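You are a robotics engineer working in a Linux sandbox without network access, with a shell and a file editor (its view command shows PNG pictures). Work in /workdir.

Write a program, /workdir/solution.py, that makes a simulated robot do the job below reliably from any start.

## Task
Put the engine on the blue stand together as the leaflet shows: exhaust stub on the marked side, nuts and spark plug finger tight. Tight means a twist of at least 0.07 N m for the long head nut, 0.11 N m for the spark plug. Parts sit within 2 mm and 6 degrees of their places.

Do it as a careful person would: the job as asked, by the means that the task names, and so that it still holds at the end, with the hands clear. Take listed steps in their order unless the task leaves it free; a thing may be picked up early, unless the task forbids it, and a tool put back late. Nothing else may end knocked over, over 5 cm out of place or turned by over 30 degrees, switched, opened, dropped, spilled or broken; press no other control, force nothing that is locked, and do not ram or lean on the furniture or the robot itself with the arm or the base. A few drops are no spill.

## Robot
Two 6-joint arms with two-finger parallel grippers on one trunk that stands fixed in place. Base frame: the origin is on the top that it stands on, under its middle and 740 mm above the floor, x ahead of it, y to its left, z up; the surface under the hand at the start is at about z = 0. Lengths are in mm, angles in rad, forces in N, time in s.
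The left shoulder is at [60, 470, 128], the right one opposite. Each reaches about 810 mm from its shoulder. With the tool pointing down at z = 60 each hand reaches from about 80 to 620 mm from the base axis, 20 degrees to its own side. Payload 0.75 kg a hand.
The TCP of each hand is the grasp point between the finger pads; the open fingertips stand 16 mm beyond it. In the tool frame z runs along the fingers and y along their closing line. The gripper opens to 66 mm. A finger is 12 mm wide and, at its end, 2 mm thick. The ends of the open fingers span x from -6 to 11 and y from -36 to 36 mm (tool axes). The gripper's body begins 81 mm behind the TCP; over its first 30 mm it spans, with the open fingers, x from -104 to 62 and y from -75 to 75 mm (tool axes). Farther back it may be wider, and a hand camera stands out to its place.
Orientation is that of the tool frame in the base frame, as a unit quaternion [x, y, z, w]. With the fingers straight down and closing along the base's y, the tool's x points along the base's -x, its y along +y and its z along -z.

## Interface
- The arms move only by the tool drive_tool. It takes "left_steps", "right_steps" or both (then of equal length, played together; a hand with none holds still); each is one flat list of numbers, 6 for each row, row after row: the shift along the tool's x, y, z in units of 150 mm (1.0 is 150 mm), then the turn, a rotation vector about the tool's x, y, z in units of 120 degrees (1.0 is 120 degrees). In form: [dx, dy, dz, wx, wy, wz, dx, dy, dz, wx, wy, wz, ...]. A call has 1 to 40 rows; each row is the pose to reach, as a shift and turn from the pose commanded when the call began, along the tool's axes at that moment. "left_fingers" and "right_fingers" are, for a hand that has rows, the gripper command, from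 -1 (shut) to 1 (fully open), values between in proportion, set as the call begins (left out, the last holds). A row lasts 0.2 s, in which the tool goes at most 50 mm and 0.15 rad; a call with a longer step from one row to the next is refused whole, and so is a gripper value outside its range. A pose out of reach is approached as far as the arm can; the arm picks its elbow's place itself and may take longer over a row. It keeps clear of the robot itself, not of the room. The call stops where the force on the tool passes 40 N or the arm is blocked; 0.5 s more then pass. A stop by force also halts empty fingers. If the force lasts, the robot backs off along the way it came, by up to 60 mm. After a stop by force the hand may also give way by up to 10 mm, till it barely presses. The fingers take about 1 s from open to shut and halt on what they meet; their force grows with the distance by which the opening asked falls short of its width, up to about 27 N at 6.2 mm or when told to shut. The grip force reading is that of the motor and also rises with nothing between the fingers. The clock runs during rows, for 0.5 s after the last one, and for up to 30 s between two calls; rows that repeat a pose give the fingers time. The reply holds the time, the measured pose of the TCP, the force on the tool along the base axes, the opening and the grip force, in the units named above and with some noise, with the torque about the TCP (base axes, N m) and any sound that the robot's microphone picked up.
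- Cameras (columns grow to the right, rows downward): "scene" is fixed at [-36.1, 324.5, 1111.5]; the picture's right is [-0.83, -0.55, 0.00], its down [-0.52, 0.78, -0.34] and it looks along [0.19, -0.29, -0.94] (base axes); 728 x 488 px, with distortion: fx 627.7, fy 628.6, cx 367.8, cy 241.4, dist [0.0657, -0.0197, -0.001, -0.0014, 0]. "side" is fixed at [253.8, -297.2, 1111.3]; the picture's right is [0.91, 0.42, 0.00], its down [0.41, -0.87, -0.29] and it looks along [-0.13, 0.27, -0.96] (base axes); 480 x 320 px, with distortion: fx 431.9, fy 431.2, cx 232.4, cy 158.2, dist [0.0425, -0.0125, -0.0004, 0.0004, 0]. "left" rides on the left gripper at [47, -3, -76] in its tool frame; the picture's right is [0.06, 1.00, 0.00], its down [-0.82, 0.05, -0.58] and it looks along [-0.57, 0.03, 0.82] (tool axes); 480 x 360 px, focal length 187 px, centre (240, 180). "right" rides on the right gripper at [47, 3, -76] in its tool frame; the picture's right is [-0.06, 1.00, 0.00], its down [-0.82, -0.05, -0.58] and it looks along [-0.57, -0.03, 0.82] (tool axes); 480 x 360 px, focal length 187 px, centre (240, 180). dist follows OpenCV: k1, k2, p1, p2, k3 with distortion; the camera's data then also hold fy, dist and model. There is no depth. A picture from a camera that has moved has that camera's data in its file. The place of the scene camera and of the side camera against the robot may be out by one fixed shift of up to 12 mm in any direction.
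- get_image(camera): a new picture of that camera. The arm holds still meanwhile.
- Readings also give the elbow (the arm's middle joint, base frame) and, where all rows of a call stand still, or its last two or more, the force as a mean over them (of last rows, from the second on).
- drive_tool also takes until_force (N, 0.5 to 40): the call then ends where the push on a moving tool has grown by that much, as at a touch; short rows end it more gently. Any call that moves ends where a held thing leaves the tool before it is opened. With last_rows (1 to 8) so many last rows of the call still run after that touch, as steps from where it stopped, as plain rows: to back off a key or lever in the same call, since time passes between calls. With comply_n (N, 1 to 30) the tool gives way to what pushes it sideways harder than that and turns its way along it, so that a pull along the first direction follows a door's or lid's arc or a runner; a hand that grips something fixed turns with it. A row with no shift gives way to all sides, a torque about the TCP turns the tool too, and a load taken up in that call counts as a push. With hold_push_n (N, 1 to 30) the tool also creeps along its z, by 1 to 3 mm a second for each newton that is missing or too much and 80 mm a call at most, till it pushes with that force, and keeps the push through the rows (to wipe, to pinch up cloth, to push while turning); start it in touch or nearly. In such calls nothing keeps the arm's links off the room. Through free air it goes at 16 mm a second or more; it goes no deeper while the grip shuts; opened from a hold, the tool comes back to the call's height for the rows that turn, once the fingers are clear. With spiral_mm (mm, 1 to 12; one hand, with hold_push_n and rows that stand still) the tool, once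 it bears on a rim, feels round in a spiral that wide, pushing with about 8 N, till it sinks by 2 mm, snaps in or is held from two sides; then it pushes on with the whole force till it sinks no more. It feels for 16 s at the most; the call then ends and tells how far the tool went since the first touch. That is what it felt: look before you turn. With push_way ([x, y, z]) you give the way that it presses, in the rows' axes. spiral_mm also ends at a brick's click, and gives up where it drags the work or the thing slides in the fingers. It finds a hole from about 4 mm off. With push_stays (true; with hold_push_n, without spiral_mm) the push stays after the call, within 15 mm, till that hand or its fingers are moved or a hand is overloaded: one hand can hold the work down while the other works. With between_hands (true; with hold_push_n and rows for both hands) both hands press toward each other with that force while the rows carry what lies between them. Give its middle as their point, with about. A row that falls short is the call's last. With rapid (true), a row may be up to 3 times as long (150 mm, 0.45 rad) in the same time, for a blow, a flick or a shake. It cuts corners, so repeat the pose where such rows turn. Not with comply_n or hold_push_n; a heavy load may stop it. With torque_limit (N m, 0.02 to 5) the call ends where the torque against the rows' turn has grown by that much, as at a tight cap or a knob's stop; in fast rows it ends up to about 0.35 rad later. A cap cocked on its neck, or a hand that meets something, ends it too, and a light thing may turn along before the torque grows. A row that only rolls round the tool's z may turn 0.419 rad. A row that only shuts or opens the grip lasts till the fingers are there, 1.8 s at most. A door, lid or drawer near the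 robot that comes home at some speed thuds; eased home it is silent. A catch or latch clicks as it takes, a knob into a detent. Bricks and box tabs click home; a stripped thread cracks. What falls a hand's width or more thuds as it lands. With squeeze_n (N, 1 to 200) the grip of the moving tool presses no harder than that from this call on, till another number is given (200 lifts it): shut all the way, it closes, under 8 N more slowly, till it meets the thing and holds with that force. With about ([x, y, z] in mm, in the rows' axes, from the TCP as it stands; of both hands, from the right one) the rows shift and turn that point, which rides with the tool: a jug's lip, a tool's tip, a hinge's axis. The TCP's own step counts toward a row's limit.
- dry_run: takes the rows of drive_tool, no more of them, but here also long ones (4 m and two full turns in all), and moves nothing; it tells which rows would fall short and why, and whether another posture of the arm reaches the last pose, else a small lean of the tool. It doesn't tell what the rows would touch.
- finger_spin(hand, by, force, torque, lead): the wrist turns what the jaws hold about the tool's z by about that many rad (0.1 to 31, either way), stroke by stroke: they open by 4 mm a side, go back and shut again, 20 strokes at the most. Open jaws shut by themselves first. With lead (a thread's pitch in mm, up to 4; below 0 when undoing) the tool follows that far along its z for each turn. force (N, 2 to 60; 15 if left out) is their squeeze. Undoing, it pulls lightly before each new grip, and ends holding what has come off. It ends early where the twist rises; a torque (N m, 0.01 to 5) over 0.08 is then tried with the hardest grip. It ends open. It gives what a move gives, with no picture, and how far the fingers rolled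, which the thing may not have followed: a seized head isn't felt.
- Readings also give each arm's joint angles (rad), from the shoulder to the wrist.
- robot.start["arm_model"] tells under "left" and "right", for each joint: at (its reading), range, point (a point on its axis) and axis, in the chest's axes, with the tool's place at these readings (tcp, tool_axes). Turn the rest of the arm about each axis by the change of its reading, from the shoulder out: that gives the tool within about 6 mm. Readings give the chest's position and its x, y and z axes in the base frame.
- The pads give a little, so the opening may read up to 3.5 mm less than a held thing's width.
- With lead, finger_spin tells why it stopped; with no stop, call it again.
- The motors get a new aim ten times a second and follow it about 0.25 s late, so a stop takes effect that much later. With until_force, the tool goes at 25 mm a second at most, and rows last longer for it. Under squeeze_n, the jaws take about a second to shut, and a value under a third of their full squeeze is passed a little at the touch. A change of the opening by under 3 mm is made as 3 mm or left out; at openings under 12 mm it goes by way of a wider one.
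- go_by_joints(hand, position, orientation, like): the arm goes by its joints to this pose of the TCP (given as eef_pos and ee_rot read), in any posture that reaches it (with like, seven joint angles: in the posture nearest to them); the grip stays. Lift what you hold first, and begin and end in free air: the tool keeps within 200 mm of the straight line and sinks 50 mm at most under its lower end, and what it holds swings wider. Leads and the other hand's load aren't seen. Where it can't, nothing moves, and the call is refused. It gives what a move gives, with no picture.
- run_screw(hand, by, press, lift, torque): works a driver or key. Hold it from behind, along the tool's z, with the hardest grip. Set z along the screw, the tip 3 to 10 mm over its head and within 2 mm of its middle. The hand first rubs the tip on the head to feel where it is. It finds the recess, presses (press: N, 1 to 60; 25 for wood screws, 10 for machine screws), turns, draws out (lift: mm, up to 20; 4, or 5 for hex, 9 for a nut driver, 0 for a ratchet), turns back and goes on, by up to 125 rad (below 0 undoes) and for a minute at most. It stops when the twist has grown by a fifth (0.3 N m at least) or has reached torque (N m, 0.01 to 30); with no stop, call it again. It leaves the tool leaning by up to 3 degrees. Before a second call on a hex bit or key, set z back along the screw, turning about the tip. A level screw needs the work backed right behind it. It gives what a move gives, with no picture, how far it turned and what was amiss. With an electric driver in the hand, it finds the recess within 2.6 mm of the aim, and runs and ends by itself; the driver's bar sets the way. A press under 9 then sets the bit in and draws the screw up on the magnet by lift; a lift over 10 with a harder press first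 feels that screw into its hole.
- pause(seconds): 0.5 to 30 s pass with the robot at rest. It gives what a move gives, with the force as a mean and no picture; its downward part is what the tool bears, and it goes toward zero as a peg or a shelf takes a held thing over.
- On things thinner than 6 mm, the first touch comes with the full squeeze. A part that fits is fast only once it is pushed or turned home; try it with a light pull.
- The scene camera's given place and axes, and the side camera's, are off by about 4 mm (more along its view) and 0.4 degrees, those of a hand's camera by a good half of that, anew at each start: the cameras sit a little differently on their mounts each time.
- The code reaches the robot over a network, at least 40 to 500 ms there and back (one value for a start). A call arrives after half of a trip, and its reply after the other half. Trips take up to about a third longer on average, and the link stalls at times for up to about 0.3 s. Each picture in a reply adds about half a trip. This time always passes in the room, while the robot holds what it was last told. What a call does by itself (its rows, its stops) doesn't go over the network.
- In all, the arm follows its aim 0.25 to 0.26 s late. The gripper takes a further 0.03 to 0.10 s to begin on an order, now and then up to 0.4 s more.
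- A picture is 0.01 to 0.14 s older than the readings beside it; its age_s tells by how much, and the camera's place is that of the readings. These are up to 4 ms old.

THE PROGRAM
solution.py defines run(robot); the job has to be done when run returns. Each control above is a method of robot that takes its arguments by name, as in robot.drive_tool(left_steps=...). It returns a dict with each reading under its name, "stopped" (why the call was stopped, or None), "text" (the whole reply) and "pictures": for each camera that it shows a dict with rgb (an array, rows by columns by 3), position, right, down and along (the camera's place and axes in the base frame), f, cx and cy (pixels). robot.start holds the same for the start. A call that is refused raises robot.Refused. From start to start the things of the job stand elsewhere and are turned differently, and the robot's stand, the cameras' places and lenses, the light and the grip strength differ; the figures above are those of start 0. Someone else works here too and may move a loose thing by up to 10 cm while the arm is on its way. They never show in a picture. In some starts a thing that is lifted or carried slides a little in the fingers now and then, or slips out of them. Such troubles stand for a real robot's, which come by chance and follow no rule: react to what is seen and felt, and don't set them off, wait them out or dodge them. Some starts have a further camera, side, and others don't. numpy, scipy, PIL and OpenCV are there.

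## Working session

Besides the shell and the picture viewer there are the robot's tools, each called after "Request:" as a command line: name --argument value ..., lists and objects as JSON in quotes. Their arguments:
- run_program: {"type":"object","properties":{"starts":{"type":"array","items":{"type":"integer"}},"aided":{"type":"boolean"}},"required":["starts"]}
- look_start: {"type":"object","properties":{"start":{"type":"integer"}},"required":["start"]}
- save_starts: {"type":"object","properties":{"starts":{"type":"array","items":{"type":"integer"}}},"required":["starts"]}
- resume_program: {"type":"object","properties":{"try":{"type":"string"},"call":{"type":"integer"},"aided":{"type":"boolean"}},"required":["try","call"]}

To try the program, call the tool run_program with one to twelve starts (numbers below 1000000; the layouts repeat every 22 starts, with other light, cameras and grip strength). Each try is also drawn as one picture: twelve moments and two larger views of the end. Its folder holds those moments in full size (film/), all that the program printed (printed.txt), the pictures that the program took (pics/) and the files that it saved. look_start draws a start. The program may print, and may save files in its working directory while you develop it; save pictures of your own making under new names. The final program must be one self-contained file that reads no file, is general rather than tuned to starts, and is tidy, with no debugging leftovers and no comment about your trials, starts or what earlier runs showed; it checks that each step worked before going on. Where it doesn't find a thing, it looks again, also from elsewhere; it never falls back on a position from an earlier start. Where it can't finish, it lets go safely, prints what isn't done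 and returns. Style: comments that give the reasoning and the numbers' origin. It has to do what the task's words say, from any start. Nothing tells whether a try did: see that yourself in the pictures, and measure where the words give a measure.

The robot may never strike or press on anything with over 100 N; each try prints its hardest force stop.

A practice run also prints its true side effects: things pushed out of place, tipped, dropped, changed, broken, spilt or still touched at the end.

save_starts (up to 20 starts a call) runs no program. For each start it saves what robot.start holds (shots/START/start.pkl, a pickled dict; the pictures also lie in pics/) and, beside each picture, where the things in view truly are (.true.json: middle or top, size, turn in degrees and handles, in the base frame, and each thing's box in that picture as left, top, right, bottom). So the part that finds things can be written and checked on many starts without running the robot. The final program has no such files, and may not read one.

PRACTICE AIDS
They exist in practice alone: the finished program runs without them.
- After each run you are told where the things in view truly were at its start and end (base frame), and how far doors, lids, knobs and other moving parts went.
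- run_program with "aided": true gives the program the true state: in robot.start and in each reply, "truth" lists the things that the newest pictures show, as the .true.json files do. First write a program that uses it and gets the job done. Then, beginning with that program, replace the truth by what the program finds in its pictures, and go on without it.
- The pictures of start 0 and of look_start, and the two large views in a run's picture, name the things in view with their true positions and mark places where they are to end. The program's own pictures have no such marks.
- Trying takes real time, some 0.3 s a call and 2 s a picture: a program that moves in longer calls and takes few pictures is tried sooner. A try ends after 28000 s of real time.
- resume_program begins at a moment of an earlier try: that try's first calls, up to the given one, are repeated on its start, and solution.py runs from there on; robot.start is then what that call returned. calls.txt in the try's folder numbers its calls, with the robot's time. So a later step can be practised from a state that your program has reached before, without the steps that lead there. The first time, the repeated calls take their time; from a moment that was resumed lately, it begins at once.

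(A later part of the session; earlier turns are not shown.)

View /workdir/v/a.png

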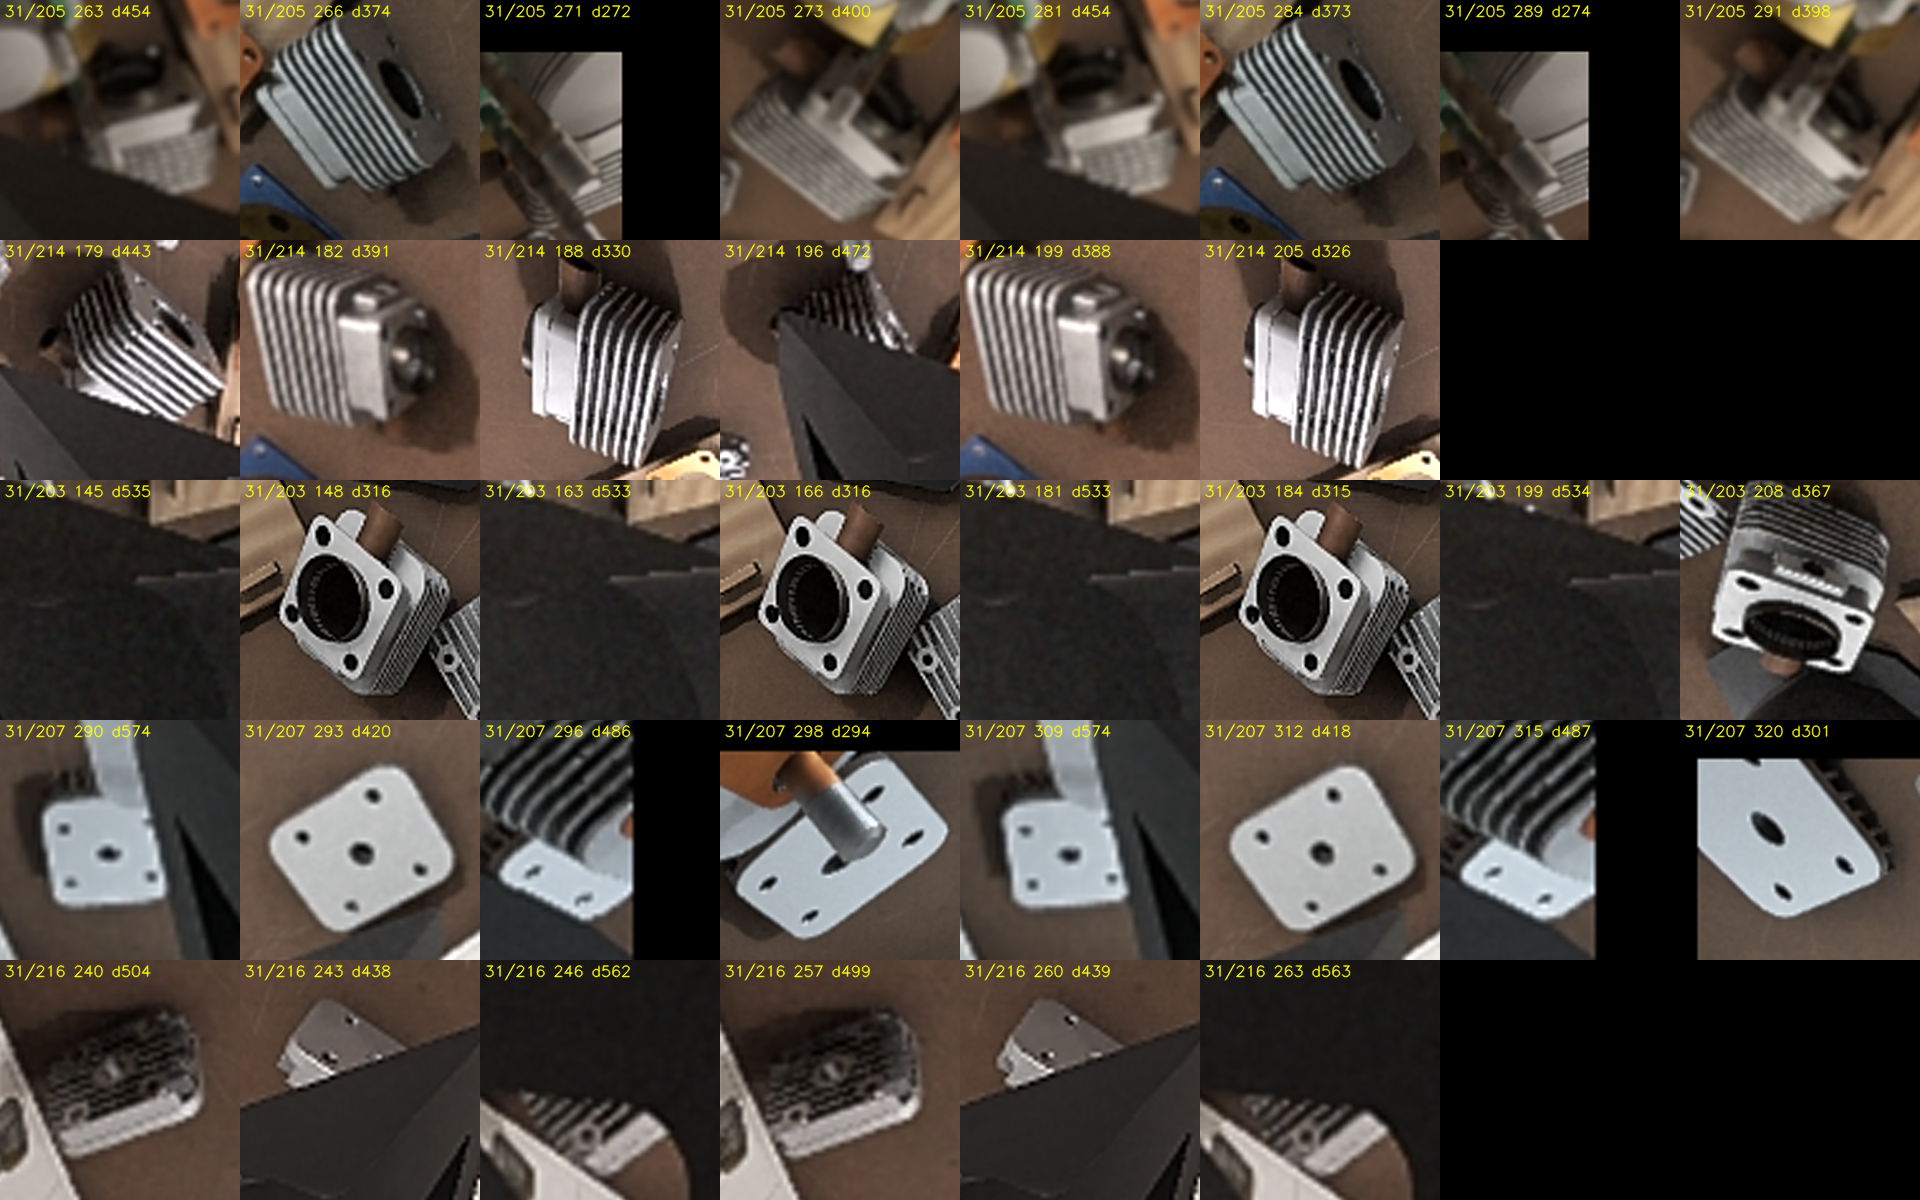

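```bash
cd /workdir; wc -l src/*.py
```

```text
    90 src/10_geom.py
   110 src/20_shape.py
   226 src/25_parts.py
   220 src/30_view.py
   181 src/40_arm.py
   232 src/50_world.py
   123 src/60_hand.py
   182 src/70_grips.py
   206 src/75_scout.py
   226 src/80_fit.py
   200 src/85_screw.py
   149 src/90_job.py
  2145 total
```

```bash
cd /workdir; cat src/10_geom.py src/20_shape.py src/25_parts.py
```

```text
import collections
import contextlib
import dataclasses
import functools
import itertools
import math
import numpy as np
import cv2
from scipy.spatial import ConvexHull
from scipy.spatial.transform import Rotation

# ------------------------------------------------------------------ poses
# A pose is a 4 x 4 matrix; lengths are in mm, angles in degrees unless a
# name or a comment says rad.


def pose(p=(0, 0, 0), R=None):
    T = np.eye(4)
    T[:3, 3] = p
    if R is not None:
        T[:3, :3] = R
    return T


def shift(x=0., y=0., z=0.):
    return pose((x, y, z))


def turn(axis, degrees):
    c, s = math.cos(math.radians(degrees)), math.sin(math.radians(degrees))
    i, j = {'x': (1, 2), 'y': (2, 0), 'z': (0, 1)}[axis]
    T = np.eye(4)
    T[i, i], T[i, j], T[j, i], T[j, j] = c, -s, s, c
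    return T


def inv(T):
    return pose(-T[:3, :3].T @ T[:3, 3], T[:3, :3].T)


def apply(T, points):
    return np.asarray(points, float) @ T[:3, :3].T + T[:3, 3]


def twist(v):
    """The pose of a shift v[:3] and a rotation vector v[3:] (rad)."""
    return pose(v[:3], cv2.Rodrigues(np.array(v[3:], float))[0])


def untwist(T):
    return np.r_[T[:3, 3], Rotation.from_matrix(T[:3, :3]).as_rotvec()]


def gap(A, B):
    """Distance and angle between two poses."""
    v = untwist(inv(A) @ B)
    return np.linalg.norm(v[:3]), math.degrees(np.linalg.norm(v[3:]))


def heading(T):
    return math.degrees(math.atan2(T[1, 0] - T[0, 1], T[0, 0] + T[1, 1]))


def lean(T):
    return math.degrees(math.acos(min(1., T[2, 2])))


def upright(x, y, z=0., yaw=0.):
    return shift(x, y, z) @ turn('z', yaw)


def wrap(angle, period=360.):
    return (angle + period / 2) % period - period / 2


def spread(mm, degrees):
    """Standard deviations of a twist, from one or three numbers each."""
    return np.r_[np.broadcast_to(mm, 3), np.radians(np.broadcast_to(degrees, 3))].astype(float)


def scatter(sigma, frame):
    """A spread that holds in the given frame, as the columns of its twists in the frame's parent."""
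    R, A = frame[:3, :3], np.zeros((6, 6))
    A[:3, :3], A[3:, 3:], A[:3, 3:] = R, R, np.cross(frame[:3, 3], R.T).T
    return A * sigma


def level_spread(T, mm, degrees):
    """The spread of a thing at T that may slide and turn on a level top, in its own frame."""
    return scatter(spread((mm, mm, 0), (0, 0, degrees)), pose(R=T[:3, :3].T))


# ------------------------------------------------------------------ shapes

class Shape:
    """A thing as its visible edges, a few convex solids, and points on their skin.

    An edge point has a place, a direction and a sign: +1 where the picture is
    brighter to the left of the direction (seen from above), -1 where darker,
    0 where that depends on the light. The side of a rod is given by
    the rod's axis and a signed radius, since it moves with the viewpoint.
    """

    def __init__(self, pitch=2.5, brass=False):
        self.pitch, self.brass = pitch, brass
        self.edges = np.zeros((0, 9))
        self.solids = []
        self.skin = np.zeros((0, 3))

    def _add(self, P, D, radius=0., sign=0, weight=1.):
        D = np.broadcast_to(D, P.shape)
        rest = np.tile([radius, sign, weight], (len(P), 1))
        self.edges = np.vstack([self.edges, np.c_[P, D / np.linalg.norm(D, axis=1)[:, None], rest]])

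    def _steps(self, length, least=2):
        n = max(least, int(round(length / self.pitch)))
        return (np.arange(n) + .5) / n

    def line(self, a, b, **kind):
        a, b = np.array(a, float), np.array(b, float)
        self._add(a + np.outer(self._steps(np.linalg.norm(b - a)), b - a), b - a, **kind)

    def circle(self, x, y, z, r, start=0, end=360, **kind):
        span = math.radians(end - start)
        a = math.radians(start) + span * self._steps(span * r, int(span * 2.6))
        self._add(np.c_[x + r * np.cos(a), y + r * np.sin(a), z + 0 * a],
                  np.c_[-np.sin(a), np.cos(a), 0 * a], **kind)

    def outline(self, hx, hy, r, z, x=0., y=0., **kind):
        """A level rectangle of half sizes hx, hy with corners of radius r."""
        for k, (sx, sy) in enumerate(((1, 1), (-1, 1), (-1, -1), (1, -1))):
            if r > 0:
                self.circle(x + sx * (hx - r), y + sy * (hy - r), z, r, 90 * k, 90 * k + 90, **kind)
        for s in (1, -1):
            self.line((x + s * hx, y - s * (hy - r), z), (x + s * hx, y + s * (hy - r), z), **kind)
            self.line((x + s * (hx - r), y + s * hy, z), (x - s * (hx - r), y + s * hy, z), **kind)

    def rod(self, x, y, r, z0, z1, solid=True, **kind):
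        for s in (1, -1):
            self.line((x, y, z0), (x, y, z1), radius=s * r, **kind)
        if solid:
            self.block(r, r, r, z0, z1, x, y)

    def block(self, hx, hy, r, z0, z1, x=0., y=0., place=np.eye(4)):
        """A solid with the plan of outline(), as planes n.p + d <= 0."""
        a = np.radians(np.arange(0, 360, 22.5 if r else 90))
        nx, ny = np.cos(a), np.sin(a)
        reach = abs(nx) * (hx - r) + abs(ny) * (hy - r) + r * .985 + nx * x + ny * y
        planes = np.vstack([np.c_[nx, ny, 0 * a, -reach], [0, 0, 1, -z1], [0, 0, -1, z0]])
        self.solids.append(planes @ inv(place))
        corners = [(x + sx * (hx - r) + r * c, y + sy * (hy - r) + r * s)
                   for sx, sy in ((1, 1), (-1, 1), (-1, -1), (1, -1)) for c, s in ((sx, 0), (0, sy))]
        posts = [np.linspace((*c, z0), (*c, z1), 2 + int((z1 - z0) / 15)) for c in set(corners)]
        self.skin = np.vstack([self.skin, apply(place, np.vstack(posts))])

    def hull(self, corners):
        """A convex solid from its corners."""
        corners = np.array(corners, float)
        hull = ConvexHull(corners)
        self.solids.append(np.unique(hull.equations.round(4), axis=0))
        seams = {tuple(sorted(face[[k, k - 1]])) for face in hull.simplices for k in range(3)}
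        points = [np.linspace(corners[i], corners[j], 2 + int(math.dist(corners[i], corners[j]) / 15)) for i, j in seams]
        self.skin = np.vstack([self.skin, np.unique(np.vstack(points).round(1), axis=0)])

    def join(self, other, T=np.eye(4)):
        e = other.edges.copy()
        e[:, :3], e[:, 3:6] = apply(T, e[:, :3]), e[:, 3:6] @ T[:3, :3].T
        self.edges = np.vstack([self.edges, e])
        self.solids += other.placed(T)
        self.skin = np.vstack([self.skin, apply(T, other.skin)])
        return self

    def placed(self, T):
        back = inv(T)
        return [planes @ back for planes in self.solids]


def hidden(points, solids, margin=.3):
    """Which points (camera frame) lie behind one of the solids, each shrunk by margin."""
    out = np.zeros(len(points), bool)
    for planes in solids:
        rate, at_eye = points @ planes[:, :3].T, planes[:, 3] + margin
        cross = -at_eye / np.where(abs(rate) < 1e-9, 1e-9, rate)
        enter = np.where(rate <= -1e-9, cross, 0).max(1)
        leave = np.where(rate > -1e-9, cross, 1).min(1)
        out |= enter < np.minimum(leave, 1)
    return out


def stacked(solids):
    """Solids as one array, filled up with copies of their first planes."""
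    most = max(map(len, solids))
    return np.array([np.vstack([p, np.repeat(p[:1], most - len(p), 0)]) for p in solids], np.float32)


def distance(points, solids):
    """From the nearest point to the nearest of the stacked solids; never overrated, below 0 inside."""
    if not len(points) or not len(solids):
        return math.inf
    return float((solids @ np.c_[points, np.ones(len(points))].T.astype(np.float32)).max(1).min())


# ------------------------------------------------------------------ the parts
# All sizes were measured by fitting these outlines to close pictures of the parts.
# Every loose part has its origin in the middle of its underside.

STUDS = [(24, 24), (-24, -24), (-24, 24), (24, -24)]
DOWEL_STUDS = [(-24, 24), (24, -24)]      # the two with a counterbore (leaflet, step 2)
DECK = 119.                               # height of the crankcase's deck above the bench
STUD_TOP = 102.8                          # above the deck, like all heights on the engine
CYLINDER_HEIGHT, HEAD_HEIGHT = 78., 22.
SPIGOT = 11.                              # the cylinder's collar below its flange sinks into the crankcase
STUB = shift(0, 0, 25) @ turn('x', 90)    # the exhaust stub's axis (z) in the cylinder


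def crankcase_shape():
    """Origin in the middle of the deck; x points away from the marked side, y to the flywheel."""
    s = Shape(2.5)
    s.outline(36, 34, 8.2, 0)
    s.block(36, 34, 8.2, -40, 0)
    s.circle(0, 0, 0, 23.5, sign=-1)
    for x, y in STUDS:
        s.rod(x, y, 3.2, 1, 84.2)
        s.rod(x, y, 3.45, 84.2, STUD_TOP - 2, weight=2)
        s.circle(x, y, 84.2, 3.45)
        s.circle(x, y, STUD_TOP, 2.2)
        s.block(2.2, 2.2, 2.2, 84, STUD_TOP, x, y)
    for x, y in DOWEL_STUDS:
        s.circle(x, y, 0, 6.55, sign=-1)
    s.rod(0, 0, 20, 14.8, 50.5)
    s.circle(0, 0, 52.7, 18)
    s.circle(0, 0, 14.8, 20)
    s.block(18, 18, 18, 15, 52.7)
    s.outline(85, 75, 0, 5 - DECK, x=25, weight=.4)
    s.block(85, 75, 0, -DECK, 5 - DECK, x=25)
    s.block(50, 50, 50, -36, 52, place=shift(0, 0, -60) @ turn('x', 90))
    s.block(45, 45, 45, -70, -40, place=shift(0, 0, -60) @ turn('x', 90))
    s.block(45, 44, 8, -DECK, -35, x=58)
    return s


def gasket_shape(bore, hole):
    s = Shape(2)
    s.outline(32, 32, 7.7, .5)
    s.circle(0, 0, .5, bore)
    for x, y in STUDS:
        s.circle(x, y, .5, hole)
    # It hides next to nothing, so it needs no solid, but it mustn't be carried into a stud.
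    s.skin = s.edges[::2, :3] * (1, 1, 0)
    return s


def cylinder_shape():
    s = Shape(2)
    top = CYLINDER_HEIGHT
    s.outline(35, 46, 14.5, top)
    s.circle(0, 0, top, 20, sign=-1)
    for x, y in STUDS:
        s.circle(x, y, top, 4.35, sign=-1, weight=2)
    # The fins repeat every 7 mm and would match at the wrong level, so only the flange is drawn below.
    s.block(35, 46, 14.5, 33, top)
    s.outline(33, 33, 8, SPIGOT, weight=.5)
    s.block(33, 33, 8, SPIGOT, SPIGOT + 6)
    s.block(28, 28, 8, SPIGOT, 33)
    s.block(23, 23, 23, 0, SPIGOT)
    s.block(9.5, 9.5, 9.5, 28, 56, place=STUB)
    return s


def stub_shape():
    """The end of the exhaust stub, which stands out from under the cylinder's fins."""
    s = Shape(1.5)
    s.circle(0, 0, 56, 9.5)
    s.rod(0, 0, 9.5, 40, 56)
    return s


def head_shape():
    s = Shape(2)
    top = HEAD_HEIGHT
    for x, y, hole, boss in [(0, 0, 6.95, 12.6)] + [(x, y, 3.95, 8.55) for x, y in STUDS]:
        s.circle(x, y, top, hole, sign=-1, weight=2)
        s.circle(x, y, top, boss, sign=1, weight=2)
        s.block(boss, boss, boss, 8, top, x, y)
    for k in range(-4, 5):
        half = 35.4 if abs(k) == 4 else 44.8
        s.outline(1.03, half, 0, top - .7, x=8.3 * k, sign=1, weight=.4)
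        s.block(1.03, half, 0, 8, top - .7, x=8.3 * k)
    s.outline(35, 46, 14.4, 8.25, weight=.5)
    s.block(35, 46, 14.4, 0, 8.25)
    return s


def add_hexagon(s, flats, z0, z1):
    """A hexagonal prism with two of its flats facing x."""
    a = np.radians(30 + 60 * np.arange(7))
    corners = np.c_[np.cos(a), np.sin(a)] * flats / math.sqrt(3)
    for p, q in zip(corners[:-1], corners[1:]):
        s.line((*p, z1), (*q, z1))
        s.line((*p, z0), (*q, z0))
        s.line((*p, z0), (*p, z1))
    s.hull([(*p, z) for p in corners[:6] for z in (z0, z1)])


def nut_shape():
    s = Shape(1.2, brass=True)
    add_hexagon(s, 11, 0, 19.5)
    s.circle(0, 0, 19.5, 3.4, sign=-1, weight=2)
    return s


def dowel_shape():
    s = Shape(1.2, brass=True)
    s.rod(0, 0, 4.7, 0, 15)
    s.circle(0, 0, 0, 4.7)
    s.circle(0, 0, 15, 4.7)
    s.circle(0, 0, 15, 3.5, sign=-1)
    return s


def washer_shape():
    s = Shape(1.2)
    s.circle(0, 0, 2, 7.05)
    s.circle(0, 0, 2, 3.7)
    s.block(7, 7, 7, .3, 2)
    return s


def plug_shape():
    s = Shape(1.5)
    s.circle(0, 0, 2.6, 7)
    s.rod(0, 0, 7, 2.6, 11)
    s.block(9.3, 9.3, 9.3, 12.4, 20.7)
    add_hexagon(s, 20.6, 20.7, 31.3)
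    s.circle(0, 0, 31.3, 8.7)
    s.block(6.5, 6.5, 6.5, 31.3, 36)
    s.rod(0, 0, 6.1, 36, 46)
    s.rod(0, 0, 5.5, 46, 59.5)
    s.circle(0, 0, 62.3, 2.4)
    s.rod(0, 0, 2.4, 62.3, 66)
    s.block(2.4, 2.4, 2.4, 66, 72.4)
    s.circle(0, 0, 72.4, 2, weight=2)
    return s


def board_shape():
    """The bare parts board with its washer posts and the plug's socket."""
    s = Shape(3)
    s.outline(102, 80, 0, 12, sign=1)
    s.block(102, 80, 0, 0, 12)
    for x in (-75, -25, 25, 75):
        s.rod(x, -5, 5.5, 12, 21)
    s.rod(60, -55, 13.9, 12, 28.4)
    s.circle(60, -55, 12, 13.9)
    s.circle(60, -55, 28.4, 13.9)
    return s


def rest_shape():
    s = Shape(4)
    s.outline(100, 42, 0, 12, sign=1, weight=.7)
    s.block(100, 42, 0, 0, 12)
    for x, y in itertools.product((-52, 52), (-28, 28)):
        s.block(20, 3, 0, 12, 20.7, x, y)
    return s


def leaflet_shape():
    """A tent of card that faces its own -y."""
    s = Shape(8)
    face = [(-210, -96.5, 0), (210, -96.5, 0), (210, 0, 265), (-210, 0, 265)]
    for k, weight in enumerate((2, 1, .3, 1)):
        s.line(face[k], face[(k + 1) % 4], sign=1, weight=weight)
    s.hull(face + [(-210, 96.5, 0), (210, 96.5, 0)])
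    return s


@functools.lru_cache(maxsize=None)
def gripper_shape(width):
    """In the tool frame. The fingers' edges were fitted to the hand cameras' pictures at many widths."""
    s = Shape(2.5)
    for side in (1, -1):
        def at(points):
            return [(x, side * (y + width / 2), z) for x, y, z in points]
        s.line(*at([(8.9, -.1, 16.1), (.3, -.1, 16)]), sign=-side)
        s.line(*at([(-1.5, 0, 14.4), (-22.6, 5.9, -43.6)]), sign=-side)
        s.line(*at([(8.7, 2.3, 16), (16.2, 18.2, -21)]), sign=side)
        waist = [(-14.4, 3.7, -21), (15.5, 3.7, -21), (16, 17.8, -21), (-14.4, 17.8, -21)]
        s.hull(at([(9.2, 0, 15.8), (-.9, 0, 15.8), (8.4, 1.9, 15.8), (-.9, 1.9, 15.8)] + waist))
        s.hull(at(waist + [(x, y, z) for x, z in ((27, -45), (-24, -50), (22, -81), (-22, -81)) for y in (6.5, 24)]))
    s.block(24, 75, 0, -112, -81)                     # rail
    s.block(32, 32, 0, -230, -112)                    # motor and wrist
    s.hull([(x, y, z) for x, z in ((-24, -115), (-24, -150), (-105, -100), (-105, -125), (-75, -150)) for y in (-23, 23)])  # bracket
    return s


def camera_shape():
    """The hand camera's housing; apart from the gripper, since it mustn't hide its own view."""
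    s = Shape()
    s.hull([(x, y, z) for x, z in ((40, -76), (62, -72), (62, -105), (24, -105), (24, -90)) for y in (-14, 14)])
    return s


@functools.lru_cache(maxsize=None)
def robot_shape():
    """The mast and the arms' feet, in the base frame."""
    s = Shape()
    s.block(48, 48, 48, 0, 60)
    s.block(24, 24, 24, 60, 560)
    for y in (470, -470):
        s.block(105, 105, 70, 0, 25, 60, y)
        s.block(55, 55, 40, 25, 175, 60, y)
    return s


SHAPES = {'crankcase': crankcase_shape(), 'board': board_shape(), 'rest': rest_shape(), 'leaflet': leaflet_shape(),
          'dowel': dowel_shape(), 'base gasket': gasket_shape(24.1, 5.45), 'cylinder': cylinder_shape(),
          'head gasket': gasket_shape(20.5, 4.2), 'head': head_shape(), 'washer': washer_shape(),
          'nut': nut_shape(), 'plug': plug_shape(), 'stub': stub_shape()}

# Where the small parts wait on the board and the gaskets on their rest.
ON_BOARD = ([('dowel', upright(x, -55, 12)) for x in (-75, -25)]
            + [('washer', upright(x, -5, 21.2)) for x in (-75, -25, 25, 75)]
            + [('nut', upright(x, 45, 12)) for x in (-75, -25, 25, 75)]
            + [('plug', upright(60, -55, 16))])
ON_REST = [('base gasket', upright(-52, 0, 21)), ('head gasket', upright(52, 0, 21))]
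```

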